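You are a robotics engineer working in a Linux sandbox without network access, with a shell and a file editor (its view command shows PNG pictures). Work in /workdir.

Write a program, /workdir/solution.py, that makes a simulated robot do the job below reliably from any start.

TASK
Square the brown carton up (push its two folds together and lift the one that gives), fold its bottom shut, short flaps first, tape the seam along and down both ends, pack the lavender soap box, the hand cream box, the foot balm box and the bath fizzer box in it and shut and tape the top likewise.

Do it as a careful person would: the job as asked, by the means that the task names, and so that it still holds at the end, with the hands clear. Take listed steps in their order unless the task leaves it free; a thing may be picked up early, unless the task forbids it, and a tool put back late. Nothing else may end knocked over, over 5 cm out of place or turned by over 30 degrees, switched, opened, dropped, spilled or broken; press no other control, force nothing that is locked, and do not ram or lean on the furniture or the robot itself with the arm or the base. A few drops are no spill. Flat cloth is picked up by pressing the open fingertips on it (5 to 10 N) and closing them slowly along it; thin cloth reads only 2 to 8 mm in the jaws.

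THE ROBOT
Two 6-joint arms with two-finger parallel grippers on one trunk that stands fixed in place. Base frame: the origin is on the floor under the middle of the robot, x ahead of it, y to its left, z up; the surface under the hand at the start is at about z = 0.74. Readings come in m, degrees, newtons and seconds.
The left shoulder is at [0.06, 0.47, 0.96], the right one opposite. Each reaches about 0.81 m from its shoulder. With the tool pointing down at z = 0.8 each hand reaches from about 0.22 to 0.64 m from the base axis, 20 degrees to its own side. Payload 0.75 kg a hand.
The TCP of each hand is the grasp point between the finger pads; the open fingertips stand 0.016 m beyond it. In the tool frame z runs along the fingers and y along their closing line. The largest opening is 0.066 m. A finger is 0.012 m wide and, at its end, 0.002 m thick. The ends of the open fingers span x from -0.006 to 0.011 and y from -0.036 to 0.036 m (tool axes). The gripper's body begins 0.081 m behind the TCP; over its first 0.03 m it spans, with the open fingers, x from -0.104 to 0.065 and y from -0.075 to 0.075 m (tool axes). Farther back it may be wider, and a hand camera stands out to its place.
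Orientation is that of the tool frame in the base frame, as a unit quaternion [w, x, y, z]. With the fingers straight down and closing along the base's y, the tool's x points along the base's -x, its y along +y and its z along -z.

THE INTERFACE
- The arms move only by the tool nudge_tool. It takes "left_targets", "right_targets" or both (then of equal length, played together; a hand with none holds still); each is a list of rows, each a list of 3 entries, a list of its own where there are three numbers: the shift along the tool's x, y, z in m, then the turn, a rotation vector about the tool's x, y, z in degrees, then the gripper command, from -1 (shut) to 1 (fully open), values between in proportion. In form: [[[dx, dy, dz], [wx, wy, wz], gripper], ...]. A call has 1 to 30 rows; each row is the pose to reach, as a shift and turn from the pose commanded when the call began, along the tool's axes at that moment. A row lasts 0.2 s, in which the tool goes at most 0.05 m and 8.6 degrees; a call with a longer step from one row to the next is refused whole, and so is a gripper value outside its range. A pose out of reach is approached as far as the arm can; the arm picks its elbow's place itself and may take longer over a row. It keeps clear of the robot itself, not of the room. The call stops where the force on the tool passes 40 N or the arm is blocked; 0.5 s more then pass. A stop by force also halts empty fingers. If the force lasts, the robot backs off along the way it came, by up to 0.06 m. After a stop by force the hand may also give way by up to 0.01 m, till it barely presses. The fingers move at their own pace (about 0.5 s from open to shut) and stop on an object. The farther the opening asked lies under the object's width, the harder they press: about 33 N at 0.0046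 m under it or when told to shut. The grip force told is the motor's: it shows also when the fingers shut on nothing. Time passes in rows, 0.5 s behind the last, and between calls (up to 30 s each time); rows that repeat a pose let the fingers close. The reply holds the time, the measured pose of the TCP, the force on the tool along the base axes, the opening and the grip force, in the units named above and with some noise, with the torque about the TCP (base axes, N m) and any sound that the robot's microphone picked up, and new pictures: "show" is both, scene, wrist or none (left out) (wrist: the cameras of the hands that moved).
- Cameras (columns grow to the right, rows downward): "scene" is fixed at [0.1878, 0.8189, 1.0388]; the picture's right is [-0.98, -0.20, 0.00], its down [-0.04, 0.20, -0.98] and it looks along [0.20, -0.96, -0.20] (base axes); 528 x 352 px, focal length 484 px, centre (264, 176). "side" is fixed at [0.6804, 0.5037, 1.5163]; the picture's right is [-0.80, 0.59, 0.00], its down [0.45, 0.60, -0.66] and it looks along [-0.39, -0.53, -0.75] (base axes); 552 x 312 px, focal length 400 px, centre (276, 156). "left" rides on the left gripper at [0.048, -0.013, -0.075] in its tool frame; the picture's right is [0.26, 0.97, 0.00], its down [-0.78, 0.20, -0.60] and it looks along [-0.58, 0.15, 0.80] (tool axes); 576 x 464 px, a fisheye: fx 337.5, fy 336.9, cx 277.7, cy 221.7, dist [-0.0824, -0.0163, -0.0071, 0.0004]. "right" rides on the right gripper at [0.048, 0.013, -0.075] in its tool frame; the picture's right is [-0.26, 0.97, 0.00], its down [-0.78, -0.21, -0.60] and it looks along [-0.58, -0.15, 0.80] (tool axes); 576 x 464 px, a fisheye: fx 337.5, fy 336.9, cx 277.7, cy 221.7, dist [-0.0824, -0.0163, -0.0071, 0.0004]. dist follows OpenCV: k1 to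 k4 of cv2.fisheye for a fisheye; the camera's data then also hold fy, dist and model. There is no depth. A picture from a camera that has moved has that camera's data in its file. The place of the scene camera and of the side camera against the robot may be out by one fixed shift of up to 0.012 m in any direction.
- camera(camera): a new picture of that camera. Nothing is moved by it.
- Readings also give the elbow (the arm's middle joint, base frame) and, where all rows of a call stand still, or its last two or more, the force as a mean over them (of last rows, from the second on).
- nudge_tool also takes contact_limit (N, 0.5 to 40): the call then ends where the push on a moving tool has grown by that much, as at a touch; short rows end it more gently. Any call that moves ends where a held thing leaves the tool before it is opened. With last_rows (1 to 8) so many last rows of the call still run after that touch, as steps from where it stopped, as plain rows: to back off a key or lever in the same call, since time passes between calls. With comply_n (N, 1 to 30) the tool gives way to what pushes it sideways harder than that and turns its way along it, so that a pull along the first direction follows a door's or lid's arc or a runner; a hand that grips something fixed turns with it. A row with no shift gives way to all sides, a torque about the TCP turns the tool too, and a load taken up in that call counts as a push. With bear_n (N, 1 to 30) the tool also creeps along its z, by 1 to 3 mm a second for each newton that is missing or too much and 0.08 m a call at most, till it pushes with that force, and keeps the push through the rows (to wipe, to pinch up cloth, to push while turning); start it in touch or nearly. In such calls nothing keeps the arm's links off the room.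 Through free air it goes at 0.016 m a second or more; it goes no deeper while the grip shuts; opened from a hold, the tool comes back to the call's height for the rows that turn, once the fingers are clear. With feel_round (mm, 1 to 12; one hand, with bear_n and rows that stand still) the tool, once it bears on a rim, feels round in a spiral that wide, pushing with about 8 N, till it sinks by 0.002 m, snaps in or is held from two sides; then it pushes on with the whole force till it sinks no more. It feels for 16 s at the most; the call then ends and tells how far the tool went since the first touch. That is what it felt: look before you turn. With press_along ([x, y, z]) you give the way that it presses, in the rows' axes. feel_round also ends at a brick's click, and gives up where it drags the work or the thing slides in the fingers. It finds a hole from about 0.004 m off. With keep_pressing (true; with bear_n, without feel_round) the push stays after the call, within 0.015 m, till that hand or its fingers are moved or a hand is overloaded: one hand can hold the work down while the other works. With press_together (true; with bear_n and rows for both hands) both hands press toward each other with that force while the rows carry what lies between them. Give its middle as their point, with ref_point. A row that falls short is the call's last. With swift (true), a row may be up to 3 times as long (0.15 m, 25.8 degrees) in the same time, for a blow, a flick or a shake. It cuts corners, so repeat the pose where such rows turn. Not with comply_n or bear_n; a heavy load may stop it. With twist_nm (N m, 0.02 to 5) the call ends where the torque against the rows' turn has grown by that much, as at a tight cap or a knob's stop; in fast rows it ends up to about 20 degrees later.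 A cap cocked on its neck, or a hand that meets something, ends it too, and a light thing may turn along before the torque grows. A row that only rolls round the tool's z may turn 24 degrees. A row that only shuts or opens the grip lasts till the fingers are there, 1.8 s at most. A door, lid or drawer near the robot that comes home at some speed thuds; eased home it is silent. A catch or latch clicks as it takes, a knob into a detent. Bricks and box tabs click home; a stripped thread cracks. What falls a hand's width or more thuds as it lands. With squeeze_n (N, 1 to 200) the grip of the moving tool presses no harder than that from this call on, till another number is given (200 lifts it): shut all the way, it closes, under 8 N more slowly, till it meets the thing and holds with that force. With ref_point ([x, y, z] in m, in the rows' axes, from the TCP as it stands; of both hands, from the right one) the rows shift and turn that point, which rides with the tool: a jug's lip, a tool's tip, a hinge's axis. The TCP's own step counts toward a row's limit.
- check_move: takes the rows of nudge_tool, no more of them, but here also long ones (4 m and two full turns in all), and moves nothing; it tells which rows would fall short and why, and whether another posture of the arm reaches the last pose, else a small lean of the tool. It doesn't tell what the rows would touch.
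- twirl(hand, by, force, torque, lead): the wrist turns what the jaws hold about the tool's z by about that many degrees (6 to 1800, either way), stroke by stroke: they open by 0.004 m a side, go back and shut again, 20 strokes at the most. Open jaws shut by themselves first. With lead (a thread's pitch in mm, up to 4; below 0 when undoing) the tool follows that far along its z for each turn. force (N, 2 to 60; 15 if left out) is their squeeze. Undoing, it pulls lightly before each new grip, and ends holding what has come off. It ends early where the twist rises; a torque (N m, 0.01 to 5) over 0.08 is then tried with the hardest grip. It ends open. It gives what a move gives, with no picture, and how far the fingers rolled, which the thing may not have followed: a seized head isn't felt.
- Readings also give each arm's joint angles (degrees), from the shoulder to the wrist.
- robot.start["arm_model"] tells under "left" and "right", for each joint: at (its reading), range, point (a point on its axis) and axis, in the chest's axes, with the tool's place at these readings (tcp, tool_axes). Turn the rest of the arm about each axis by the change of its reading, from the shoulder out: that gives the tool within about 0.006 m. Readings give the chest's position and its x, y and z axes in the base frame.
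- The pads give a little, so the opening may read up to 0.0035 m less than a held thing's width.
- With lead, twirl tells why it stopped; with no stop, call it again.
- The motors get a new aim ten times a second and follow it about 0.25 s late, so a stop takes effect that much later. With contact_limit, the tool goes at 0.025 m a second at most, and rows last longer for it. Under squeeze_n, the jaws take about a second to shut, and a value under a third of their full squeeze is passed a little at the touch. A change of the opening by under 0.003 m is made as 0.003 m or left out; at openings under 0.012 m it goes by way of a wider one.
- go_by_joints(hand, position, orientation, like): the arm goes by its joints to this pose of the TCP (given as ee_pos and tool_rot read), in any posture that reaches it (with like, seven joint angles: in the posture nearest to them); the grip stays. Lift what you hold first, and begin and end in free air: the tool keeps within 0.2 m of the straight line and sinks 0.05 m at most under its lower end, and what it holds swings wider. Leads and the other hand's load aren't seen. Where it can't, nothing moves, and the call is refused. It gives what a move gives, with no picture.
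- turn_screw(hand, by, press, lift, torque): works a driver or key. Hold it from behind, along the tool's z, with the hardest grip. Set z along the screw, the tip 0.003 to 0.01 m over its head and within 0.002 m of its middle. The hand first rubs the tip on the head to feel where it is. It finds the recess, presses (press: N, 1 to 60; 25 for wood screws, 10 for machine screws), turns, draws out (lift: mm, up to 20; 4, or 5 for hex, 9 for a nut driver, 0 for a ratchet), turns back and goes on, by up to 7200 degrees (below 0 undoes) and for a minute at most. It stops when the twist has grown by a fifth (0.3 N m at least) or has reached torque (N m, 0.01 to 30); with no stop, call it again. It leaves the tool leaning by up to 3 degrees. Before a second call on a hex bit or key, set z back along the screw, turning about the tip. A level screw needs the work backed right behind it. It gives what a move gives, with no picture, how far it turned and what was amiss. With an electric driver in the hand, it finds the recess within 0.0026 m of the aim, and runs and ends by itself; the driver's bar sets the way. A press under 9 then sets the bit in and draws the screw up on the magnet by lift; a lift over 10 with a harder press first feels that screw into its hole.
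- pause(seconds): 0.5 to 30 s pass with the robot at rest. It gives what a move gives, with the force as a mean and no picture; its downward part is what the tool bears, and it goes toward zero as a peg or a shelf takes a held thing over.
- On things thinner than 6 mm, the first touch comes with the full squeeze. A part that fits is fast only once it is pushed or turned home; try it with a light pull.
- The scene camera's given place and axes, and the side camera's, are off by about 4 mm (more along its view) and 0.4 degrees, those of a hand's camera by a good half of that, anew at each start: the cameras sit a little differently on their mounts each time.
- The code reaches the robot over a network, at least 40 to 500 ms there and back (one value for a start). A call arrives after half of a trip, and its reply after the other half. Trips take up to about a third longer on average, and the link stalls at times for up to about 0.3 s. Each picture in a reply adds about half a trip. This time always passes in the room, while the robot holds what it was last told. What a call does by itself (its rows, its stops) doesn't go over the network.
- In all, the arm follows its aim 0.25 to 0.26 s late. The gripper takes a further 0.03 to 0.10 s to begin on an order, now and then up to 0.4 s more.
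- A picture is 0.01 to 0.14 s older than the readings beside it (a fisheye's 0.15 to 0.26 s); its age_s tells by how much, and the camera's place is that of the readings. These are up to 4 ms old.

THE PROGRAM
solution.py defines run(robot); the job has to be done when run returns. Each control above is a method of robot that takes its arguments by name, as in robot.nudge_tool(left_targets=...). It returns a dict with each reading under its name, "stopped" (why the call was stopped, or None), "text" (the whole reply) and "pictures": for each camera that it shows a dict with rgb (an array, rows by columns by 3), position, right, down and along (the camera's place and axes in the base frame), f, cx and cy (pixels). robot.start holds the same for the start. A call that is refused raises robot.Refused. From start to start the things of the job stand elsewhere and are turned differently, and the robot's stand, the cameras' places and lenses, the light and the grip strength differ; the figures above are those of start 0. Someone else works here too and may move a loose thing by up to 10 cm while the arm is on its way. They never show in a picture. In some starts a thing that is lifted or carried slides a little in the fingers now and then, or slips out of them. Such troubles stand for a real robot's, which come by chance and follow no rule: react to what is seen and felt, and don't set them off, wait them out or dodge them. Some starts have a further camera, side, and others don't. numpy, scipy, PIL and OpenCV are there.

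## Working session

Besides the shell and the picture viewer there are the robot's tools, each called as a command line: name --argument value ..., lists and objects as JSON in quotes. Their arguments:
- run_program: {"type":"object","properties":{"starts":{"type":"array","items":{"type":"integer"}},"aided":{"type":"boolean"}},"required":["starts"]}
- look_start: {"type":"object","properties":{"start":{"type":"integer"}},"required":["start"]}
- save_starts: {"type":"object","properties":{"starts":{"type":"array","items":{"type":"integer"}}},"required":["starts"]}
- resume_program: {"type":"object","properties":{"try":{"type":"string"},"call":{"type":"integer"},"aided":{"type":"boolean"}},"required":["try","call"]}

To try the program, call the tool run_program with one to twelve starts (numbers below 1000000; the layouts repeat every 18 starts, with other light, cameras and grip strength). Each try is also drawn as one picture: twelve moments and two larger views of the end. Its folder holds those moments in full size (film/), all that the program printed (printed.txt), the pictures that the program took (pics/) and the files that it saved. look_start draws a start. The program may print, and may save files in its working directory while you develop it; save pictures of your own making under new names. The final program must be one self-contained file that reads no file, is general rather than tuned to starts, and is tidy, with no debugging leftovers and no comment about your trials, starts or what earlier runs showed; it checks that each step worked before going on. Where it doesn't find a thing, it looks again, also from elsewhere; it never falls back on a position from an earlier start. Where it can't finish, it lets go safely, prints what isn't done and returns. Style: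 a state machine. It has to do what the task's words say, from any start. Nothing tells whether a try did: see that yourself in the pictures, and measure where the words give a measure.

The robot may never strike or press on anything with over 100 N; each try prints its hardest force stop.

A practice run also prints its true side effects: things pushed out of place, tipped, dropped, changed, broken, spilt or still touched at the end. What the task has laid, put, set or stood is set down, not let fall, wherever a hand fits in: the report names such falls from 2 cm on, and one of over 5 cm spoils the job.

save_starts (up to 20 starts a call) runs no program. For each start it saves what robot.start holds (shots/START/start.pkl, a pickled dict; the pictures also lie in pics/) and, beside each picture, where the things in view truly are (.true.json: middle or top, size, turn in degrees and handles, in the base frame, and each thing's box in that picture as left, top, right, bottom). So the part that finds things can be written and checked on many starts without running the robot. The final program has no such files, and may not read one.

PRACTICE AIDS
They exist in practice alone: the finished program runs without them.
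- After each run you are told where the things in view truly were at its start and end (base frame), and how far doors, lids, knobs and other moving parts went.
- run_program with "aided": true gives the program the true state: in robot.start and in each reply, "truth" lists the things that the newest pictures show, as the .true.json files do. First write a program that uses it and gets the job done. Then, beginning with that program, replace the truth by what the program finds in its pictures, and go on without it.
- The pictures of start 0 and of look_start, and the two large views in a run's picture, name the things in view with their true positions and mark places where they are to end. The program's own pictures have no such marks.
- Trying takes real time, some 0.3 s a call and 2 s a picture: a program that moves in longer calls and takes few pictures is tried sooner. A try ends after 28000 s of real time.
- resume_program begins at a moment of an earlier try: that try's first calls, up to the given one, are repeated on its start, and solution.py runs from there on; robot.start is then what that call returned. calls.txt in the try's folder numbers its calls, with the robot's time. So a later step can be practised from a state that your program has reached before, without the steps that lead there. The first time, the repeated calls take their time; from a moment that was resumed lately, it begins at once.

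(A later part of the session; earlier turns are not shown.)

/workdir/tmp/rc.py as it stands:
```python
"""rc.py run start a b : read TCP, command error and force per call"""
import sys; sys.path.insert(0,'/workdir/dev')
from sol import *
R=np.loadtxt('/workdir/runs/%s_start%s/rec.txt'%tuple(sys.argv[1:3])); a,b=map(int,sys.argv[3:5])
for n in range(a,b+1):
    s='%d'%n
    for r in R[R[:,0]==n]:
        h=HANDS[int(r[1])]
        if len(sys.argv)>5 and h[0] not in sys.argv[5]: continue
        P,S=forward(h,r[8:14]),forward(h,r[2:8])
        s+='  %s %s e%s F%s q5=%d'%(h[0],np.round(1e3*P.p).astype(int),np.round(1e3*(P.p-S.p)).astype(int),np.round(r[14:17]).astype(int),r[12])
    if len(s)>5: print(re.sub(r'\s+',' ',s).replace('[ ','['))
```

```bash
cd /workdir && cat src/70_bench.py
```

```text
# ----------------------------------------------------------- the workbench

PARKED = {"left": Pose((0.30, 0.42, 1.06), aim(0)), "right": Pose((0.30, -0.45, 1.06), aim(0))}
LOW_THINGS = Block(Pose(), (-1, -2, 0), (2, 2, TABLE + 0.06))


class Workbench(Rig):
    """The arms with what is known of the things on the table, and the ways to find, reach and shift these."""

    def __init__(self, robot):
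        super().__init__(robot)
        self.table, self.flat, self.carton, self.tray, self.gun = LOW_THINGS, None, None, None, None
        self.boxes, self.views, self.sightings = {}, [], []

    # Keeping clear.

    def obstacles(self, *without):
        """All that is not in a hand. Until the small things have been found, one layer stands for them."""
        if self.gun is None:
            return [STAND, self.table, LOW_THINGS]
        things = {name: [Block(place, *box_block(BOXES[name]))] for name, place in self.boxes.items()}
        things["tray"] = [Block(self.tray, *TRAY_BLOCK)]
        things["tape gun"] = [Block(self.gun, *part) for part in GUN_PARTS]
        things["carton"] = self.carton.blocks() if self.carton else [Block(self.flat, *FLAT_BLOCK)]
        without += (self.left.holds, self.right.holds)
        return [STAND, self.table] + [block for name, blocks in things.items() if name not in without for block in blocks]

    def clearance(self, points, *without):
        return min(block.distance(points) for block in self.obstacles(*without))

    def ease(self, plan, *without, besides=()):
        """How comfortably a plan can be carried out: 1 is ample, 0 is not at all."""
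        tracks = []
        for hand, _, poses in plan:
            tracks.append(best_track(self.arms[hand], poses))
            if tracks[-1] is None:
                return 0.0
        blocks, least = self.obstacles(*without) + list(besides), min(1.0, *map(comfort, tracks))
        for (hand, points, _), track in zip(plan, tracks):
            for q in track:
                least = min(least, Space(self.arms[hand], blocks, points).room(q) / 0.015)
                if least <= 0:
                    return 0.0
        return least

    def space(self, hand):
        arm = self.arms[hand]
        return Space(arm, [TABLE_TOP] + self.obstacles(), np.vstack([hand_points(arm.opening), arm.load]), self.arms[OTHER[hand]])

    def travel(self, hand, goal):
        """Bring an arm round all obstacles into a posture. An idle other arm makes way if it has to."""
        other = self.arms[OTHER[hand]]
        for _ in range(3):
            self.anchor(hand)
            route = self.space(hand).route(goal)
            if not route and not other.holds and other.target.gap(PARKED[other.hand])[0] > 0.02:
                self.park(other.hand)
                route = self.space(hand).route(goal)
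            expect(route, f"the {hand} hand finds no way to {np.round(self.arms[hand].place(goal).p, 3)}")
            stopped = self.swing(hand, route)
            if stopped != FELL_SHORT:
                break
        expect(not stopped, f"the {hand} hand was stopped on its way: {stopped}")

    def go(self, hand, poses, opening=None):
        """Bring a hand to the first of these poses, in a posture that reaches the others too."""
        track = best_track(self.arms[hand], poses, -0.5)
        expect(track, f"the {hand} hand cannot reach {np.round(poses[0].p, 3)}")
        if opening is not None and opening != self.arms[hand].opening:
            self.grip(hand, opening, 2)
        self.travel(hand, track[0])

    def take_up(self, plan, openings):
        """Bring both hands to where a plan begins."""
        for (hand, _, poses), opening in zip(plan, openings):
            self.go(hand, poses, opening)

    def park(self, hand):
        self.go(hand, [PARKED[hand]])

    def rise(self, *hands, height=0.06):
        """Stop pressing and go straight up."""
        self.move(**{hand: [self.arms[hand].pose, self.arms[hand].pose.shifted(0, 0, height)] for hand in hands}, speed=0.08)

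    def work(self, touch, frame, *stages, **options):
        """Take both hands through some stages of a piece of work."""
        stopped = self.lead(*both(touch, frame, *stages), **options)
        if stopped and "left the tool" in stopped:
            stopped = self.lead(*both(touch, frame, stages[-1]), **options)
        expect(not stopped or "left the tool" in stopped, f"the hands were stopped: {stopped}")

    # Finding things.

    def inspect(self, hand, points, count=1):
        """Pictures of some points from different sides, taken with little travel."""
        arm, views = self.arms[hand], []
        if arm.opening != OPEN:
            self.grip(hand, OPEN, 2)
        postures = viewing_postures(self.space(hand), points, (0.26, 0.39), 30, 0.75)
        while postures and len(views) < count:
            self.travel(hand, min(postures, key=lambda q: np.abs(q - arm.q).max()))
            views.append(self.look(hand))
            postures = [q for q in postures if np.linalg.norm(arm.place(q).p - arm.target.p) > 0.1]
        return views

    def sight(self, hand, name, count):
        """Look at the flat carton or the tray from several postures. Returns how many of the looks told its place."""
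        shape, sight = {"flat": (flat_edges()[0][::6], sight_flat), "tray": (TRAY_SHAPE, sight_tray)}[name]
        place, found = getattr(self, name), 0
        self.grip(hand, OPEN, 1)
        space = self.space(hand)
        for q in telling_tour(space, viewing_postures(space, place @ shape, (0.21, 0.35), 70), count + 4):
            self.travel(hand, q)
            view = self.look(hand)
            self.views.append(view)
            camera = sight(view, place)
            if camera is not None:
                self.sightings.append(Sighting(hand, view.joints, view.mount, camera, name))
                found += 1
            if found == count:
                break
        self.park(hand)
        return found

    def forget(self, name):
        """The flat carton or the tray no longer lies where it was sighted."""
        self.sightings = [s._replace(place=f"{name} until {len(self.sightings)}") if s.place == name else s
                          for s in self.sightings]

    def learn(self):
        """Work out the arms' errors, and where the flat carton and the tray lie, from all sightings so far."""
        self.sightings, (errors, places, _) = explain(self.sightings)
        for hand, arm in self.arms.items():
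            arm.q = arm.q + errors[hand][:6] - arm.errors[:6]
            arm.errors = errors[hand]
        for view in self.views:
            view.pose = true_camera(view.hand, view.joints, view.mount, errors[view.hand])
        self.flat, self.tray = places.get("flat", self.flat), places.get("tray", self.tray)

    def find_tray(self, views):
        guess = max((spot_tray(view, self.tray.p, 0.3) for view in views), key=lambda found: found[1])[0]
        guess = moved(guess, 0, 0, 180 * (abs(wrap(guess.yaw - self.tray.yaw)) > 90))
        x, share, _ = fit_outline(views, is_not_mat, lambda x: [moved(guess, *x) @ TRAY_SHAPE], vec(0.02, 0.02, 6), crisp=False)
        expect(share > 0.4, "the tray does not show")
        self.tray = moved(guess, *x)

    def find_boxes(self, views, names):
        """Find these boxes on the tray or round it, with more pictures if need be."""
        for name in names:
            for reach in (0.17, 0.3, 0.4):
                place, score = find_box(views, BOXES[name], self.tray.p, reach, self.table)
                if score > 0.25:
                    break
                views = self.inspect("left", self.tray @ TRAY_SHAPE, 3)
            expect(score > 0.25, f"the {name} does not show")
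            self.boxes[name] = place

    def find_gun(self, views):
        """Find the tape gun in these pictures or in new ones."""
        for _ in range(3):
            place, share = max(map(spot_gun, views), key=lambda found: found[1], default=(None, 0))
            if share > 0.4:
                self.gun = fit_gun(views, place)[0]
                return
            views = self.inspect("right", (self.gun or on_table(0.44, -0.52, 0)) @ np.vstack(GUN_SHAPE), 2)
        raise Trouble("the tape gun does not show")

    def find_carton(self, skew=3.0, guesses=()):
        """Measure the opened carton with two pictures, from the hands that are free."""
        hands = [hand for hand in HANDS if not self.arms[hand].holds]
        for enough in (0.55, 0.45, 0.38):
            views = [view for hand in hands for view in self.inspect(hand, self.carton.points(), 2 // len(hands))]
            expect(views, "there is no view of the carton")
            carton, share, _ = max((guess.search(views, skew) for guess in (self.carton, *guesses)), key=lambda fit: fit[1])
            if share > enough:
                self.carton = carton
                return
        raise Trouble("the carton does not stand as it should")

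    # Shifting things.

    def put_back(self, hand):
        """Set what a hand holds down where it belongs."""
        arm = self.arms[hand]
        self.go(hand, [arm.source.shifted(0, 0, 0.17), arm.source])
        self.move(**{hand: arm.source.shifted(0, 0, 0.05)}, speed=0.05)
        self.lead(**{hand: arm.source}, speed=0.025, hold=1, contact_limit=15)
        self.grip(hand, min(arm.width + 0.028, OPEN), 3, squeeze_n=200)
        arm.holds, arm.load = None, NO_LOAD
        self.rise(hand, height=0.1)

    def slide(self, way, grips, force, *without):
        """Press on a thing and take it along a way. grips: for each hand, points on the thing and tool axes to choose from.

        Returns False, with nothing moved, if a hand cannot follow the way."""
        paths = {hand: easiest((dragging(way, point, R, force) for point, R in choices),
                               lambda path: self.ease([(hand, hand_points(SHUT), path)], *without))
                 for hand, choices in grips.items()}
        if not all(paths.values()):
            return False
        for hand, path in paths.items():
            self.go(hand, path, SHUT)
        self.move(**{hand: path[1] for hand, path in paths.items()}, speed=0.06)
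        self.settle(*paths)
        self.move(**{hand: path[2] for hand, path in paths.items()}, speed=0.025, hold=1)
        self.move(**{hand: path[3:] for hand, path in paths.items()}, speed=0.06, turn=20, hold=1)
        self.rise(*paths, height=0.07)
        return True

    def slide_tray(self, goal):
        """Slide the tray, with what is on it, by a fingertip near its middle."""
        own = ("tray", *self.boxes)
        way = slide_way(self.tray, goal, lambda place: self.clearance(place @ block_points(*TRAY_BLOCK), *own))
        expect(way, "there is no way to slide the tray")
        boxes = [Block(place, *box_block(BOXES[name])) for name, place in self.boxes.items()]
        spots = sorted(product(np.arange(-0.07, 0.071, 0.005), np.arange(-0.04, 0.041, 0.005), [TRAY_FLOOR]), key=np.linalg.norm)
        spots = [spot for spot in spots if self.table.depth([self.tray @ spot, goal @ spot]) > 0.025]
        fingers = hand_points(SHUT)
        for hand, gap in product(HANDS, (0.008, 0.004)):
            axes = [aim(heading, 8, roll) for heading in (SIDE[hand] * 45, SIDE[hand] * 90, 0) for roll in (90, -90, 180)]
            grips = ((spot, R) for spot in spots for R in axes
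                     if all(box.distance(placed(FINGERTIP, R, self.tray @ spot) @ fingers) > gap for box in boxes))
            if self.slide(way, {hand: islice(grips, 60)}, 12, *own):
                self.boxes = {name: goal @ self.tray.inv() @ place for name, place in self.boxes.items()}
                self.tray = goal
                return
        raise Trouble("neither hand can slide the tray")

    def pinch(self, hands, flaps, rims, bend=0):
        """Take the carton by a flap, lead it through some rims and let go. Returns False if no hand can."""
        plan = easiest(pinching_plans(self.carton, hands, flaps, rims, bend), lambda plan: self.ease(plan, "carton"))
        if not plan:
            return False
        hand, _, path = plan[0]
        arm = self.arms[hand]
        self.park(OTHER[hand])
        self.go(hand, path, OPEN)
        self.settle(hand, within=0.003)
        self.move(**{hand: path[1]}, speed=0.05)
        self.settle(hand, within=0.003)
        self.grip(hand, SHUT)
        expect(arm.width > 0.0005, "the fingers missed the flap")
        self.move(**{hand: path[2:-1]}, speed=0.07, turn=22, hold=1)
        self.grip(hand, OPEN, 3)
        self.move(**{hand: arm.target @ Pose((0, 0, -0.036))}, speed=0.06)
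        self.carton = self.carton.at(standing(rims[-1], self.carton.depth))
        return True

    def squeeze(self, rims):
        """Take the carton between the hands, lead it through some rims and let go. Returns False if they cannot."""
        plan = carrying_plan(self.carton, rims)
        if min(self.carton.angles[::2]) < -20 or not self.ease(plan, "carton"):
            return False
        self.take_up(plan, (SHUT, OPEN))
        self.settle(*HANDS)
        for part, speed in ((slice(1, 3), 0.03), (slice(3, -1), 0.06), (slice(-1, None), 0.05)):
            self.move(*[poses[part] for _, _, poses in plan], speed=speed, turn=20, hold=1)
        self.carton = self.carton.at(rims[-1])
        return True

    def carton_room(self, rim):
        """How well the carton would stand there: 1 is well on the table and clear of everything."""
        carton = self.carton.at(rim)
        return min((self.table.depth([rim.p]) - 0.04) / 0.015, self.clearance(carton.points(), "carton") / 0.015)

    def carry_carton(self, goal):
        """Take the carton to a place, or as far toward it as one grip reaches. Returns False if it cannot be taken."""
        carton, loaded = self.carton, len(self.boxes) < len(BOXES)
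        way = slide_way(carton.rim, goal, lambda rim: self.clearance(carton.at(rim).points(), "carton"))
        upright = [k for k in range(4) if abs(carton.angles[k]) < 30]
        for count in (10, 8, 6, 4, 2) if way else ():
            lifted = [rim.shifted(0, 0, 0.002 if loaded else 0.008) for rim in [carton.rim] + way[:count]]
            if self.pinch(HANDS, upright, [carton.rim] + lifted + [way[count - 1].shifted(0, 0, -0.001)]):
                return True
        return bool(way) and max(self.carton.angles) > 45 and any(self.squeeze([carton.rim] + way[:count]) for count in (10, 6, 3))

    def place_carton(self, ease, best, turns=range(-20, 21, 5)):
        """Unless ease(carton) is good where it stands, bring the carton to the nearest place to the best one where it is."""
        def worth(rim):
            value = ease(self.carton.at(rim))
            return value > 0 and min(value, self.carton_room(rim))

        self.carton = self.carton.facing(best.yaw)
        if worth(self.carton.rim) > 0.6:
            return
        places = [moved(best, x, y, yaw) for x in np.arange(-0.09, 0.1, 0.01) for y in np.arange(-0.1, 0.1, 0.0125) for yaw in turns]
        goal = easiest((standing(place, self.carton.depth) for place in by_distance(places, best)), worth)
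        expect(goal, "there is no place on the table for the next step")
        for _ in range(4):
            if worth(self.carton.rim) > 0.8 * worth(goal) or not self.carry_carton(goal):
                break
            self.find_carton()
            self.carton = self.carton.facing(best.yaw)
            if worth(self.carton.rim) > 0.3 * worth(goal):
                break
        expect(worth(self.carton.rim) > 0, "the carton could not be brought to its place")
```

```bash
cd /workdir && python3 tmp/rc.py 083 14 114 122; python3 tmp/rc.py 083 14 151 160;  python3 tmp/rc.py 083 24 125 135; ls runs/083_start14/*.png | head -12; grep -n "def dragging" -B2 -A12 src/61_touches.py; grep -n "def slide_way" -A16 src/*.py; grep -n "^FLAT\|^NEAR_FOLD\|FLAT_TOP" src/40_flat.py src/61*.py
```

```text
114 l [322 205 920] e[2 1 4] F[0 1 1] q5=39 r [300 -449 1063] e[0 1 0] F[0 0 -1] q5=89
115 l [322 205 918] e[1 1 3] F[1 1 0] q5=39 r [300 -449 1063] e[-1 0 0] F[-2 0 -1] q5=89
116 l [322 205 918] e[1 1 3] F[0 0 2] q5=39 r [346 -289 833] e[46 161 -230] F[1 0 2] q5=26
117 l [322 205 918] e[1 1 3] F[-1 0 1] q5=39 r [348 -290 774] e[4 0 -53] F[2 0 2] q5=19
118 l [322 205 918] e[1 1 3] F[0 0 1] q5=39 r [346 -291 769] e[3 2 -1] F[-6 -6 26] q5=19
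119 l [322 205 918] e[1 1 3] F[0 1 2] q5=39 r [372 -273 769] e[36 24 14] F[-10 -6 22] q5=20
120 l [322 205 918] e[1 1 3] F[0 1 0] q5=39 r [370 -270 839] e[3 4 81] F[-1 0 -4] q5=28
122 l [322 205 918] e[1 1 3] F[-1 -1 1] q5=39 r [371 -270 840] e[-2 -1 -5] F[0 0 -3] q5=28
151 l [297 417 1059] e[0 -1 0] F[3 0 1] q5=89 r [303 -449 1060] e[0 -1 -2] F[0 0 0] q5=89
152 l [296 418 1059] e[-1 -1 0] F[2 0 1] q5=89 r [303 -449 1061] e[0 -1 -1] F[2 0 1] q5=89
153 l [296 418 1059] e[-2 -1 0] F[2 -1 0] q5=89 r [372 -271 833] e[69 177 -229] F[1 -1 1] q5=27
154 l [296 418 1059] e[-2 -1 0] F[1 0 0] q5=89 r [373 -271 776] e[4 1 -52] F[1 -1 1] q5=20
155 l [296 418 1059] e[-2 -1 0] F[1 0 0] q5=89 r [372 -271 774] e[3 3 3] F[1 1 2] q5=20
156 l [296 418 1059] e[-2 -1 0] F[1 -1 -1] q5=89 r [370 -273 769] e[2 3 0] F[-5 -4 25] q5=19
157 l [296 418 1059] e[-2 -1 0] F[0 0 -1] q5=89 r [375 -270 769] e[14 10 15] F[-11 -8 20] q5=20
158 l [296 418 1059] e[-2 -1 0] F[2 0 0] q5=89 r [372 -267 839] e[0 4 80] F[-2 1 -4] q5=28
160 l [296 418 1059] e[-2 0 0] F[1 0 0] q5=89 r [373 -267 840] e[-4 0 -5] F[0 0 -3] q5=28
125 l [371 437 990] e[0 -2 -3] F[3 0 1] q5=60 r [298 -449 1057] e[-1 1 -3] F[0 0 0] q5=89
126 l [370 437 990] e[0 -2 -3] F[2 0 0] q5=60 r [298 -449 1057] e[-1 1 -3] F[0 0 1] q5=89
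127 l [375 -104 827] e[5 -543 -166] F[-4 6 1] q5=38 r [299 -449 1057] e[-1 1 -3] F[0 0 0] q5=89
128 l [375 -104 827] e[1 2 2] F[-4 6 2] q5=38 r [298 -449 1057] e[-2 1 -2] F[0 0 -2] q5=89
129 l [376 -105 827] e[1 2 2] F[-3 4 2] q5=38 r [279 -302 832] e[-21 148 -228] F[0 -1 1] q5=22
130 l [375 -105 770] e[1 1 -56] F[-2 2 2] q5=32 r [280 -306 774] e[4 0 -54] F[0 1 0] q5=18
131 l [375 -105 768] e[2 1 0] F[1 0 1] q5=32 r [279 -306 774] e[4 4 4] F[-1 1 1] q5=18
132 l [374 -101 759] e[3 2 -4] F[-1 6 19] q5=31 r [279 -307 768] e[3 2 -2] F[-9 -6 31] q5=17
135 l [373 -80 767] e[0 0 0] F[-3 6 2] q5=28 r [303 -294 768] e[0 0 0] F[3 2 2] q5=17
runs/083_start14/film.png
runs/083_start14/v_091_calibrate.png
runs/083_start14/v_093_take_stock.png
runs/083_start14/v_113_clear_tray.png
runs/083_start14/v_121_align_flat.png
runs/083_start14/v_150_sight_flat.png
runs/083_start14/v_159_align_flat.png
runs/083_start14/v_187_sight_flat.png
runs/083_start14/v_195_align_flat.png
runs/083_start14/v_224_sight_flat.png
runs/083_start14/v_233_align_flat.png
runs/083_start14/v_264_sight_flat.png
22-
23-
24:def dragging(way, point, R, force):
25-    """A shut hand comes down on a point of a thing, presses on it and takes it along a way."""
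26-    spots = [place @ point for place in way]
27-    pulls = [vec(0, 0, -force) + 0.35 * force * unit(b - a + 1e-9) for a, b in zip(spots, spots[1:])]
28-    return ([Touch(Pose(), FINGERTIP, R, spots[0] + (0, 0, 0.065)), Touch(Pose(), FINGERTIP, R, spots[0] + (0, 0, 0.008)),
29-             Touch(Pose(), FINGERTIP, R, spots[0], (0, 0, -force))]
30-            + [Touch(Pose(), FINGERTIP, R, spot, pull) for spot, pull in zip(spots[1:], pulls)])
31-
32-
33-# Squaring, in the flat carton's frame. `near` is where the left hand has found the near fold.
34-
35-def backstop(flat, x, z, push=0, press=0):
36-    """The left fingertips behind the near fold."""
src/25_space.py:146:def slide_way(start, goal, room):
src/25_space.py-147-    """Places through which a thing can be slid from start to goal with room all round; None if there are none."""
src/25_space.py-148-    least = min(0.012, room(start) - 0.004, room(goal) - 0.004)
src/25_space.py-149-    for spread in np.linspace(0, 0.07, 150):
src/25_space.py-150-        stops = [start, moved(start.toward(goal, RANDOM.uniform(0, 1) ** 2), *RANDOM.normal(0, spread, 2), 0), goal]
src/25_space.py-151-        way = [a.toward(b, t) for a, b in zip(stops, stops[1:]) for t in np.linspace(0, 1, 6)[1:]]
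src/25_space.py-152-        if all(room(place) > least for place in way):
src/25_space.py-153-            return way
src/25_space.py-154-    return None
src/40_flat.py:8:NEAR_FOLD, FAR_FOLD, FLAT_TOP = -0.1, 0.239, 0.0125
src/40_flat.py:9:FLAT_MIDDLE = vec(0.0695, 0, FLAT_TOP)
src/40_flat.py:10:FLAT_BLOCK = ((NEAR_FOLD, -0.121, 0), (FAR_FOLD, 0.121, FLAT_TOP))
src/40_flat.py:26:            points.append((x, y, np.interp(x, (-0.1, 0.039), (0.0075, FLAT_TOP))))
src/40_flat.py:34:    grid = plan_grid(on_table(*near[:2], 0), reach, 0.005, FLAT_TOP)
```

```bash
cd /workdir && cat src/20_motion.py; sed -n 1,22p src/61_touches.py
```

```text
# ------------------------------------------------------------------ motion

ROW_TIME, ROW_SHIFT, ROW_TURN, LONGEST_ROW = 0.2, 0.04, 6.5, vec(0.049, 8.4)
FELL_SHORT = "a row fell short"
OPEN, SHUT = 0.066, 0.0
FINGERTIP = vec(0.004, 0, 0.016)
NO_LOAD = np.zeros((0, 3))
JOINT_STIFFNESS = vec(1.25, 4.0, 3.5, 0.7, 1.5, 0.5)  # N m a degree


class Arm:
    """One arm. Poses are true ones; `errors` tells how the motors' readings differ from them."""

    def __init__(self, hand, reply):
        self.hand = hand
        self.errors = np.zeros(15)
        self.reply = reply
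        self.sent, self.unsure = self.read_pose(), False
        self.opening = OPEN
        self.holds, self.load, self.source = None, NO_LOAD, None
        self.trim = np.zeros(6)
        self.drift = np.zeros(6)
        self.gains = np.ones(3)
        self.lens = View(reply["pictures"][hand], self)
        self.q = self.joints()

    def read_pose(self):
        w, x, y, z = self.reply[self.hand + "_tool_rot"]
        return Pose(self.reply[self.hand + "_ee_pos"], Rotation.from_quat([x, y, z, w]).as_matrix())

    def read_joints(self):
        told = np.delete(self.reply[self.hand + "_joint angles"], 2) * JOINT_SIGN[self.hand]
        q = inverse(self.hand, self.read_pose(), told)
        return q if q is not None and np.abs(q - told).max() < 1 else told

    def joints(self):
        return self.read_joints() + self.errors[:6]

    def place(self, q):
        return forward(self.hand, q).shifted(self.errors[6:9])

    def solve(self, pose, near=None):
        return inverse(self.hand, pose.shifted(-self.errors[6:9]), near)

    @property
    def pose(self):
        """Where the tool is."""
        return self.place(self.joints())

    @property
    def target(self):
        """Where the tool was last asked to be."""
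        return self.place(self.q)

    @property
    def width(self):
        return self.reply[self.hand + "_width"]

    @property
    def force(self):
        return np.array(self.reply[self.hand + "_ft_force"])

    def has_grip(self):
        """Whether there is still something between the fingers."""
        return self.width > 0.012

    def miss(self, touch):
        """From where a touch should be to where that point of the tool is."""
        return self.pose @ touch.point - touch.at

    def slopes(self, q, point):
        """How a point of the tool moves with each joint, in m a radian."""
        return np.array([self.place(q + e) @ point - self.place(q) @ point for e in 0.01 * np.eye(6)]) / np.radians(0.01)

    def give(self, q, force, point):
        """How far the soft joints have to be overdriven to push with this force at a point of the tool."""
        return self.slopes(q, point) @ force / JOINT_STIFFNESS

    def stiffness(self, point):
        """The force it takes to displace a point of the tool, in N a metre."""
        slopes = self.slopes(self.q, point)
        return np.linalg.inv(slopes.T @ (np.radians(1 / JOINT_STIFFNESS)[:, None] * slopes))

    def pushing(self, pose):
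        """The pose to ask for so that the tool pushes as a touch demands."""
        q = self.solve(pose, self.q) if isinstance(pose, Touch) else None
        return pose if q is None else self.place(q + self.give(q, pose.force, pose.point))

    def lag(self, q):
        """How far the joints are expected to rest from their command, by weight and friction."""
        shoulder, elbow = gravity_load(self.hand, q)
        sag = vec(0, 0.14 * shoulder - 0.5, 0.1 * elbow - 0.3, 0.1, 0.1, 0)
        friction = vec(0.08, 0.2 + 0.08 * abs(shoulder), 0.28, 0.25, 0.2, 0.2)
        return sag - friction * self.drift

    def turn(self, change):
        """Note which way the joints go. A trim outlasts neither a reversal nor a long way."""
        drift = np.clip(self.drift + change / 0.3, -1, 1)
        self.trim, self.drift = self.trim * np.exp(-0.7 * np.abs(drift - self.drift) - np.abs(change).max() / 30), drift

    def command(self, q):
        """The pose to send so that the joints come to q. It steps over a straight wrist, on which a row would stall."""
        self.turn(q - self.q)
        self.q = q
        sent = q - self.errors[:6] - self.lag(q) + self.trim
        sent[4] = np.copysign(max(abs(sent[4]), 1.5), sent[4])
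        return forward(self.hand, sent)

    def astray(self):
        """Whether the tool is farther from its command than soft joints can explain."""
        distance, angle = self.read_pose().gap(self.sent)
        return distance > 0.07 or angle > 14

    def halted(self, sent):
        """Take over the pose at which a call was stopped. A stop also lets an idle arm go slack."""
        self.sent, self.unsure = sent, True
        q = inverse(self.hand, self.sent, self.read_joints())
        q = (self.read_joints() if q is None else q) + self.errors[:6] - self.trim
        self.q = q + self.lag(q)


class Rig:
    """The two arms and their cameras."""

    def __init__(self, robot):
        self.robot = robot
        self.arms = {hand: Arm(hand, robot.start) for hand in HANDS}
        self.left, self.right = self.arms["left"], self.arms["right"]
        self.heard = ""

    def call(self, name, **arguments):
        reply = getattr(self.robot, name)(**arguments)
        for arm in self.arms.values():
            if arm.hand + "_ee_pos" in reply:
                arm.reply = reply
        self.heard += " ".join(re.findall(r"heard:( .*)", reply["text"]))
        return reply

    def wait(self, seconds=0.5):
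        self.call("pause", seconds=seconds)

    def look(self, hand):
        """A picture from a hand's camera, taken when the hand has come to rest."""
        self.wait()
        return View(self.call("camera", camera=hand)["pictures"][hand], self.arms[hand])

    def play(self, tracks, **options):
        """Run rows of (joints, opening) for one or both hands. Returns why it stopped, or None."""
        arms = [self.arms[hand] for hand in tracks]
        poses, openings = [[arm.sent for arm in arms]], [None]
        for row in zip(*tracks.values()):
            last, new = poses[-1], [arm.command(q) for arm, (q, _) in zip(arms, row)]
            count = int(np.max([np.array(a.gap(b)) / LONGEST_ROW for a, b in zip(last, new)])) + 1
            poses += [[a.toward(b, (i + 1) / count) for a, b in zip(last, new)] for i in range(count)]
            openings += [[opening for _, opening in row]] * count
        first, leeway = 0, 0.02
        while first < len(poses) - 1:
            paths, rows = list(zip(*poses[first:first + 29])), {}
            for arm, path, widths in zip(arms, paths, zip(*openings[first + 1:first + 29])):
                steps = [path[0].inv() @ pose for pose in path[1:]]
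                rows[arm.hand + "_targets"] = [[s.p.tolist(), to_rotvec(s.R).tolist(), float(np.clip(2 * w / OPEN - 1, -1, 1))]
                                               for s, w in zip(steps, widths)]
                arm.opening = widths[-1]
            reply = self.call("nudge_tool", **rows, **options)
            stopped, short = reply["stopped"], re.search(r"\(row (\d+):.*? short by ([\d.]+) m and ([\d.]+)", reply["text"])
            count = int(short.group(1)) if short else len(paths[0]) - 1
            first += count
            leeway -= max(float(short.group(2)), 0.004 * float(short.group(3)), 0.004) if short else 0
            for arm, path in zip(arms, paths):
                arm.sent = self.stopped_at(arm, path, reply["text"]) if stopped else path[count]
                if arm.astray():
                    arm.sent, leeway = arm.read_pose(), -1
                arm.unsure |= bool(short)
            if stopped or leeway < 0:
                for arm in self.arms.values() if stopped else arms:
                    arm.halted(arm.sent if arm in arms else arm.read_pose())
                return stopped or FELL_SHORT
        return None

    @staticmethod
    def stopped_at(arm, poses, text):
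        """The commanded pose after a stop: the measured one, or the point on the rows' line nearest to it."""
        here = arm.read_pose()
        row = re.search(r"in row (\d+)", text)
        if "on the row's line" not in text or not row:
            return here
        poses, nearest = poses[:int(row.group(1)) + 1], []
        for a, b in zip(poses, poses[1:]):
            step = b.p - a.p
            nearest.append(a.toward(b, np.clip((here.p - a.p) @ step / (step @ step + 1e-12), 0, 1)))
        return min(nearest, key=lambda pose: np.linalg.norm(pose.p - here.p))

    def anchor(self, hand):
        """In free air: if the commanded pose is in doubt, as after a stop, command the present one outright."""
        arm = self.arms[hand]
        if not arm.unsure and np.all(np.array(arm.pose.gap(arm.target)) < (0.028, 3.5)):
            return
        pose = arm.command(arm.joints())
        with suppress(self.robot.Refused):
            self.call("go_by_joints", hand=hand, position=pose.p.tolist(), like=list(arm.reply[hand + "_joint angles"]),
                      orientation=np.roll(Rotation.from_matrix(pose.R).as_quat(), 1).tolist())
            arm.sent, arm.unsure = pose, False

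    def move(self, *paths, **options):
        """Like lead, where nothing should stop the hands."""
        stopped = self.lead(*paths, **options)
        expect(not stopped, f"the hands were stopped: {stopped}")

    def lead(self, left=None, right=None, speed=0.12, turn=30.0, hold=0, opening=None, **options):
        """Straight lines through poses (one, or a list) for one or both hands, in step. Returns why they stopped, or None."""
        paths = {hand: list(map(self.arms[hand].pushing, path if isinstance(path, list) else [path]))
                 for hand, path in zip(HANDS, (left, right)) if path is not None}
        tracks = {hand: [] for hand in paths}
        last = {hand: self.arms[hand].target for hand in paths}
        for k in range(max(map(len, paths.values()))):
            goal = {hand: path[min(k, len(path) - 1)] for hand, path in paths.items()}
            distance, angle = np.max([last[hand].gap(goal[hand]) for hand in paths], axis=0)
            count = max(1, int(np.ceil(max(distance / min(speed * ROW_TIME, ROW_SHIFT * 0.8),
                                           angle / min(turn * ROW_TIME, ROW_TURN)) - 1e-3)))
            for hand, track in tracks.items():
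                arm = self.arms[hand]
                for i in range(count):
                    q = arm.solve(last[hand].toward(goal[hand], (i + 1) / count), track[-1][0] if track else arm.q)
                    if joint_margin(q - arm.errors[:6] if q is not None else None) < 0:
                        raise Trouble(f"the {hand} hand cannot reach {np.round(goal[hand].p, 3)}")
                    track.append((q, arm.opening if opening is None else opening))
            last = goal
        return self.play({hand: track + track[-1:] * hold for hand, track in tracks.items()}, **options)

    def swing(self, hand, postures):
        """Go by the joints through these postures."""
        arm, track = self.arms[hand], []
        for last, q in zip([arm.q] + postures, postures):
            fine = [arm.place(between) for between in np.linspace(last, q, 9)]
            distance, angle = 8 * np.max([a.gap(b) for a, b in zip(fine, fine[1:])], axis=0)
            straight = np.abs(np.linspace(last[4], q[4], 50) - arm.errors[4]).min() < 4
            rows = max(distance / (ROW_SHIFT * 0.8), angle / ROW_TURN, np.abs(q - last).max() / 8, 1) * (1.5 if straight else 1)
            track += list(np.linspace(last, q, 1 + int(np.ceil(rows)))[1:])
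        return self.play({hand: [(q, arm.opening) for q in track]})

    def grip(self, hand, opening, hold=4, **options):
        return self.play({hand: [(self.arms[hand].q, opening)] * hold}, **options)

    def settle(self, *hands, within=0.002):
        """In free air: trim the command till the tool rests where it was asked to."""
        for _ in range(4):
            off = [self.arms[hand] for hand in hands]
            off = [arm for arm in off if np.any(np.array(arm.pose.gap(arm.target)) > (within, 1.0))]
            if not off:
                return
            for arm in off:
                change, trim = arm.q - arm.joints(), arm.trim
                arm.turn(change * (np.abs(change) > 0.1))
                arm.trim = np.clip(trim + 0.8 * change, -2.5, 2.5)
            self.play({arm.hand: [(arm.q, arm.opening)] * 2 for arm in off})


# ------------------------------------------------------------ the touches
# Each function gives the touch of one hand in one piece of work, for some stage of that work. A plan is a list of
# (hand, points of the hand, poses): the poses that the work takes a hand through, for finding a place to do it in.

BACK_CORNER, FRONT_CORNER = vec(-0.002, 0, 0.016), vec(0.010, 0, 0.016)
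SIDE = {"left": -1, "right": 1}


def both(touch, frame, *stages):
    return [[touch(frame, hand, *stage) for stage in stages] for hand in HANDS]


def plan_for(openings, paths):
    return [(hand, hand_points(opening), path) for hand, opening, path in zip(HANDS, openings, paths)]


def foremost(R, direction):
    """The corner of a fingertip that meets a surface first."""
    return max((BACK_CORNER, FRONT_CORNER), key=lambda corner: (R @ corner) @ direction)
```

```bash
cd /workdir && grep -n "class Touch" -A22 src/*.py | cut -d- -f3- ; python3 tmp/rc.py 083 24 95 112 | cut -c1-60; python3 tmp/rc.py 083 14 94 104 | cut -c1-110; grep -n "" runs/083_start18/log.txt | cut -c1-220 | sed -n '24,70p'
```

```text
src/10_geometry.py:99:class Touch(Pose):
    """The tool pose that brings a point of the tool to a place in a frame, where it is to push with a force."""

    def __init__(self, frame, point, R, at, force=(0, 0, 0)):
        pose = frame @ placed(point, R, at)
        super().__init__(pose.p, pose.R)
        self.point, self.at, self.force = np.array(point, float), frame @ at, frame.R @ force


def on_table(x, y, yaw):
    return Pose((x, y, TABLE), rot_z(yaw))


def moved(place, x, y, yaw):
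    """A place shifted over the table and turned about itself."""
    return Pose(place.p + (x, y, 0), rot_z(yaw) @ place.R)


def bearing(v):
    return np.degrees(np.arctan2(v[1], v[0]))


def aim(heading, tilt=0.0, roll=0.0):
95 l [299 418 1060] e[-1 -1 -3] F[1 0 0] q5=89 r [298 -449 1
96 l [299 418 1060] e[-1 -1 -3] F[-1 1 -2] q5=89 r [298 -449
97 l [391 253 824] e[91 -166 -239] F[-1 1 2] q5=43 r [298 -4
98 l [391 253 769] e[1 -2 -51] F[2 0 2] q5=34 r [298 -449 10
99 l [391 256 765] e[1 0 2] F[-3 2 2] q5=34 r [298 -449 1058
100 l [394 254 767] e[2 -4 5] F[-4 3 1] q5=34 r [298 -449 10
101 l [393 255 765] e[-3 -1 0] F[2 -1 -1] q5=34 r [298 -449 
102 l [390 257 759] e[-3 -1 -6] F[-4 3 27] q5=33 r [298 -449
103 l [392 333 759] e[10 68 16] F[3 -4 10] q5=30 r [298 -449
104 l [390 330 830] e[3 -15 78] F[0 1 -3] q5=42 r [298 -449 
105 l [391 330 832] e[-3 -1 -4] F[1 0 -3] q5=42 r [298 -449 
106 l [405 401 953] e[11 70 117] F[0 1 -3] q5=67 r [298 -449
107 l [405 401 954] e[-4 -2 -7] F[2 0 -4] q5=68 r [298 -449 
109 l [396 244 1012] e[-13 -159 52] F[-4 5 -1] q5=102 r [298
110 l [397 244 1013] e[-1 -2 1] F[-2 2 -1] q5=102 r [298 -44
112 l [458 305 939] e[60 58 -73] F[1 0 1] q5=78 r [298 -449 
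94 l [299 422 1060] e[-1 2 0] F[2 0 0] q5=89 r [300 -449 1063] e[0 1 0] F[0 0 0] q5=89
95 l [299 422 1060] e[-1 2 0] F[3 -1 1] q5=89 r [300 -449 1063] e[0 1 0] F[0 0 0] q5=89
96 l [472 143 827] e[172 -277 -233] F[-4 5 2] q5=54 r [300 -449 1063] e[0 1 0] F[1 0 0] q5=89
97 l [473 143 772] e[0 2 -54] F[1 -1 2] q5=47 r [300 -449 1063] e[0 1 0] F[1 0 0] q5=89
98 l [470 146 767] e[1 2 1] F[-5 4 1] q5=47 r [300 -449 1063] e[0 1 0] F[1 0 0] q5=89
99 l [473 143 770] e[3 -2 6] F[-4 3 0] q5=47 r [300 -449 1063] e[0 1 0] F[0 1 -1] q5=89
100 l [468 145 759] e[-5 4 -11] F[-7 5 20] q5=47 r [300 -449 1063] e[0 1 0] F[0 1 0] q5=89
101 l [431 220 760] e[-28 68 22] F[5 -6 7] q5=36 r [300 -449 1063] e[0 1 0] F[0 0 0] q5=89
102 l [431 219 832] e[4 -13 80] F[0 0 -4] q5=46 r [300 -449 1063] e[0 1 0] F[1 0 1] q5=89
103 l [432 219 834] e[-3 2 -6] F[0 -1 -3] q5=46 r [300 -449 1063] e[0 1 0] F[0 0 1] q5=89
104 l [432 394 940] e[-2 177 100] F[4 0 -1] q5=56 r [300 -449 1063] e[0 1 0] F[-1 1 0] q5=89
24:    bath fizzer box [0.278, 0.306, 0.769] 146.0 [-4. -5.] 1
25:SNAP align_flat call 106 t 210.8
26:>> align flat
27:   cpu 1.7
28:   flat true [ 0.383 -0.064  0.74 ] -76.0 est-true [-8. -1.  0.] -4.0
29:SNAP sight_flat call 120 t 240.8
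30:>> sight flat
31:   cpu 7.0
32:   flat true [ 0.383 -0.064  0.74 ] -76.0 est-true [-2. -3.  0.] 0.3
33:SNAP open_flat call 148 t 307.6
34:>> open flat
35:   fit#167 [ 0.349 -0.143  0.814] yaw -77.0 skew 51.2 [ 19.   3. -25.  -1.] share 0.68 n 373 moved [1. 1.]
36:   cpu 2.5
37:   box#170 [ 0.406 -0.135  0.78 ] yaw -78.6 up [-0.269 -0.962 -0.053] rms 21.5 bbf=0 btf=0 bw=146 fbf=0 lbf=0 ltf=0 lw=33 rbf=0 rtf=0 rw=33
38:   est centre [ 0.398 -0.132  0.814] yaw -77.0 skew 51.2 [ 19.   3. -25.  -1.]
39:SNAP straighten call 171 t 356.5
40:>> straighten
41:   fit#190 [ 0.358 -0.221  0.814] yaw -78.2 skew -12.8 [-16.  -3.  23.  -4.] share 0.46 n 422 moved [ 27. -92.]
42:   fit#190 [ 0.343 -0.152  0.814] yaw -78.1 skew 41.8 [-18.   9.  22.  -7.] share 0.37 n 455 moved [6. 6.]
43:   fit#190 [ 0.351 -0.173  0.814] yaw -75.3 skew 64.5 [-4. -1. -6. -5.] share 0.28 n 477 moved [ 8. 10.]
44:   fit#196 [ 0.322 -0.293  0.814] yaw -70.0 skew 3.7 [ 5. -7. -6.  0.] share 0.22 n 352 moved [  -8. -164.]
45:   fit#196 [ 0.349 -0.321  0.814] yaw -34.5 skew 42.0 [-15.   0.  -5.   0.] share 0.25 n 441 moved [  11. -162.]
46:   fit#196 [ 0.323 -0.344  0.814] yaw -52.5 skew 62.8 [  0.   0. -18.   0.] share 0.10 n 435 moved [ -20. -160.]
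47:   fit#202 [ 0.429 -0.331  0.814] yaw -23.0 skew 12.0 [-17. -11.  -8. -31.] share 0.22 n 435 moved [  99. -202.]
48:   fit#202 [ 0.429 -0.33   0.814] yaw -23.0 skew 12.0 [-11. -11.  -8. -31.] share 0.21 n 436 moved [  92. -171.]
49:   fit#202 [ 0.456 -0.336  0.814] yaw -68.2 skew 37.7 [20. -9. -4.  0.] share 0.11 n 470 moved [ 113. -153.]
50:   TROUBLE the carton does not stand as it should ['step', 'straighten', 'find_carton']
51:#202 t=418.7  l e[0.9 1.1 0.8] 0.4° F[ 0.7 -0.3 -2.9] w65.9 r e[1.1 0.1 1.8] 0.5° F[4.2 4.7 2.3] w66.0
52:>>   failed: the carton does not stand as it should
53:   cpu 17.7
54:   box#205 [ 0.392 -0.187  0.908] yaw -27.8 up [ 0.967 -0.252  0.043] rms 5.1 bbf=0 btf=0 bw=102 fbf=1 ftf=1 lbf=0 lw=77 rbf=0 rtf=0 rw=77
55:   est centre [ 0.379 -0.117  0.814] yaw -77.0 skew 0.0 [0. 0. 0. 0.]
56:SNAP draw_back call 206 t 425.6
57:>> draw back
58:   cpu 0.0
59:   box#213 [ 0.392 -0.189  0.947] yaw -28.3 up [ 0.968 -0.247  0.045] rms 5.2 bbf=0 btf=0 bw=102 fbf=1 ftf=1 lbf=0 lw=77 rbf=0 rtf=0 rw=77
60:   est centre [ 0.379 -0.117  0.814] yaw -77.0 skew 0.0 [0. 0. 0. 0.]
61:SNAP look_again call 214 t 431.7
62:>> look again
63:   fit#220 [ 0.384 -0.336  0.814] yaw -21.2 skew -16.7 [ 1.  2. -1.  0.] share 0.37 n 302 moved [  54. -208.]
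64:   fit#220 [ 0.384 -0.336  0.814] yaw -21.2 skew -16.7 [ 1.  2. -1.  0.] share 0.37 n 302 moved [  54. -208.]
65:   fit#220 [ 0.392 -0.337  0.814] yaw 0.1 skew 17.7 [-0.  1.  0.  0.] share 0.23 n 321 moved [  55. -178.]
66:   fit#220 [ 0.443 -0.337  0.814] yaw -0.4 skew 38.8 [ 21. -19.   0.   0.] share 0.12 n 336 moved [ 100. -154.]
67:   fit#220 [ 0.373 -0.266  0.911] yaw -99.7 skew -12.5 [ 0.  7. -8.  0.] share 0.18 n 386 moved [  43. -137.]
68:   fit#226 [ 0.364 -0.331  0.814] yaw -59.8 skew -11.6 [-1.  2.  1.  0.] share 0.24 n 427 moved [  34. -202.]
69:   fit#226 [ 0.364 -0.331  0.814] yaw -59.8 skew -11.6 [-1.  2.  1.  0.] share 0.24 n 427 moved [  34. -202.]
70:   fit#226 [ 0.35  -0.338  0.814] yaw -43.2 skew 6.8 [ 0. 14. 11.  0.] share 0.25 n 478 moved [  13. -179.]
```

```bash
cd /workdir && python3 tmp/rc.py 083 18 171 192 | cut -c1-120; ls runs/083_start18/*.png | sed -n 8,20p; ls runs/083_start18/pics | sed -n '1,200p' | tr '\n' ' ' | cut -c1-900; sed -n '/^def backstop/,/^def swinging_up/p' src/61_touches.py | head -60
```

```text
171 l [287 -99 1073] e[1 1 -1] F[-2 4 -1] q5=55 r [412 -261 972] e[0 0 -5] F[2 0 -2] q5=66
172 l [286 -99 1073] e[0 0 -1] F[-1 0 2] q5=55 r [412 -261 973] e[0 0 -5] F[2 0 -1] q5=66
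173 l [364 61 784] e[78 161 -290] F[1 0 1] q5=17 r [412 -261 974] e[0 0 -4] F[1 1 -1] q5=66
174 l [364 63 782] e[2 -3 5] F[1 -1 2] q5=17 r [440 -265 891] e[28 -4 -87] F[-4 -1 1] q5=59
175 l [366 52 756] e[4 -14 -21] F[-3 4 3] q5=17 r [441 -262 847] e[-2 5 -41] F[1 0 2] q5=53
176 l [371 43 754] e[5 -7 1] F[-9 14 15] q5=17 r [441 -262 846] e[3 1 5] F[1 0 3] q5=53
177 l [374 43 754] e[9 4 7] F[-6 14 5] q5=17 r [419 -146 916] e[-19 117 75] F[-10 -20 30] q5=56
178 l [375 43 754] e[11 10 0] F[-4 12 8] q5=16 r [414 -146 915] e[19 -23 29] F[4 -5 16] q5=58
179 l [345 133 940] e[-19 101 186] F[3 -3 -2] q5=28 r [406 -137 916] e[14 -3 19] F[3 -1 15] q5=59
180 l [344 134 939] e[0 0 -4] F[4 -2 -2] q5=29 r [387 -96 888] e[-6 38 -9] F[-1 0 3] q5=57
181 l [344 134 939] e[0 0 -4] F[4 -3 -2] q5=29 r [384 -94 874] e[-2 5 -5] F[-7 -11 23] q5=53
182 l [344 134 939] e[0 0 -4] F[2 -2 -1] q5=29 r [384 -93 874] e[8 -5 21] F[-6 -11 24] q5=53
183 l [344 135 939] e[0 1 -4] F[2 -2 -1] q5=29 r [407 -196 976] e[30 -108 123] F[0 0 -3] q5=69
184 l [343 135 939] e[-1 1 -4] F[3 -2 -1] q5=29 r [407 -196 977] e[-3 2 -9] F[1 1 -3] q5=69
185 l [288 -4 936] e[-56 -138 -7] F[-2 4 -1] q5=24 r [407 -196 978] e[-2 2 -8] F[1 0 -2] q5=69
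186 l [288 -4 936] e[-3 3 2] F[-2 3 2] q5=24 r [407 -196 978] e[-2 2 -8] F[1 1 -3] q5=69
188 l [288 -5 935] e[-3 3 1] F[-3 4 1] q5=24 r [345 -194 1030] e[-65 4 44] F[5 3 0] q5=75
189 l [288 -5 936] e[-3 3 2] F[-2 4 0] q5=24 r [344 -194 1030] e[4 0 -3] F[6 3 1] q5=75
191 l [332 57 948] e[41 65 14] F[-3 3 0] q5=51 r [343 -194 1030] e[2 -1 -3] F[3 1 0] q5=75
192 l [332 57 949] e[-3 1 1] F[-4 2 0] q5=52 r [342 -194 1030] e[2 -1 -3] F[3 2 -1] q5=75
runs/083_start18/f_202_right.png
runs/083_start18/f_220_left.png
runs/083_start18/f_220_right.png
runs/083_start18/f_226_left.png
runs/083_start18/f_226_right.png
runs/083_start18/f_232_left.png
runs/083_start18/f_232_right.png
runs/083_start18/film.png
runs/083_start18/v_085_calibrate.png
runs/083_start18/v_087_take_stock.png
runs/083_start18/v_105_clear_tray.png
runs/083_start18/v_119_align_flat.png
runs/083_start18/v_147_sight_flat.png
000_left.json 000_left.png 000_right.json 000_right.png 000_scene.json 000_scene.png 000_side.json 000_side.png 003_left.json 003_left.png 005_right.json 005_right.png 009_left.json 009_left.png 011_right.json 011_right.png 015_left.json 015_left.png 017_right.json 017_right.png 023_right.json 023_right.png 028_right.json 028_right.png 035_right.json 035_right.png 039_right.json 039_right.png 043_right.json 043_right.png 047_right.json 047_right.png 052_right.json 052_right.png 056_right.json 056_right.png 059_right.json 059_right.png 065_left.json 065_left.png 071_left.json 071_left.png 078_left.json 078_left.png 082_left.json 082_left.png 087_left.json 087_left.png 091_left.json 091_left.png 094_left.json 094_left.png 098_left.json 098_left.png 103_left.json 103_left.png 107_scene.json 107_scene.png 109_scene.json 109_scene.png 122_left.json 122_left.png 125_left.json 125_left.png 128_
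def backstop(flat, x, z, push=0, press=0):
    """The left fingertips behind the near fold."""
    return Touch(flat, (0.004, -0.002, 0.016), aim(0, 41, -90), (x, 0, z), (push, 0, -press))


def poke(flat, x, z, push=0, press=0):
    """The right fingertips against the far fold."""
    return Touch(flat, BACK_CORNER, aim(180, 36), (x, 0, z), (-push, 0, -press))


def far_fold(near, angle):
    """The far fold's x and z when the end walls stand at an angle."""
    return vec(near + LENGTH, BOARD) + WIDTH * np.array(cos_sin(angle))


def lift_fold(flat, near, angle, force):
    at = far_fold(near, angle)
    return poke(flat, *at, *force * unit(at - (near, BOARD)))


UPPER_FINGER = vec(0.004, 0.034, 0.016)


def straddle(flat, near, angle, push=0, press=0, back=0.0, up=0.0):
    """The right hand astride the far fold, one finger on top of the carton."""
    x, z = far_fold(near, angle) + (back - np.interp(angle, (68, 90), (0.071, 0.058)), BOARD + up)
    return Touch(flat, UPPER_FINGER, aim(180, 22, 90), (x, 0, z), (-push, 0, -press))


def squaring_plan(flat):
    left = [backstop(flat, x, z) for x, z in ((-0.109, 0.04), (-0.112, 0.003), (-0.085, 0.003), (-0.16, 0.09))]
    right = [poke(flat, 0.248, 0.04), poke(flat, 0.25, 0.007)] + [lift_fold(flat, -0.09, a, 0) for a in (30, 60, 90, 35)]
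    return plan_for((SHUT, OPEN), (left, right))


def straightening_plan(flat, first):
    left = [backstop(flat, x, z) for x, z in ((-0.125, 0.03), (NEAR_FOLD, 0.003), (-0.16, 0.09))]
    right = [straddle(flat, NEAR_FOLD, first, back=0.025, up=0.05)] + [straddle(flat, NEAR_FOLD, a) for a in (first, 94, 115, 136)]
    return plan_for((SHUT, OPEN), (left, right))


SWING_BEND = -15


def swinging_up(carton, goal):
```

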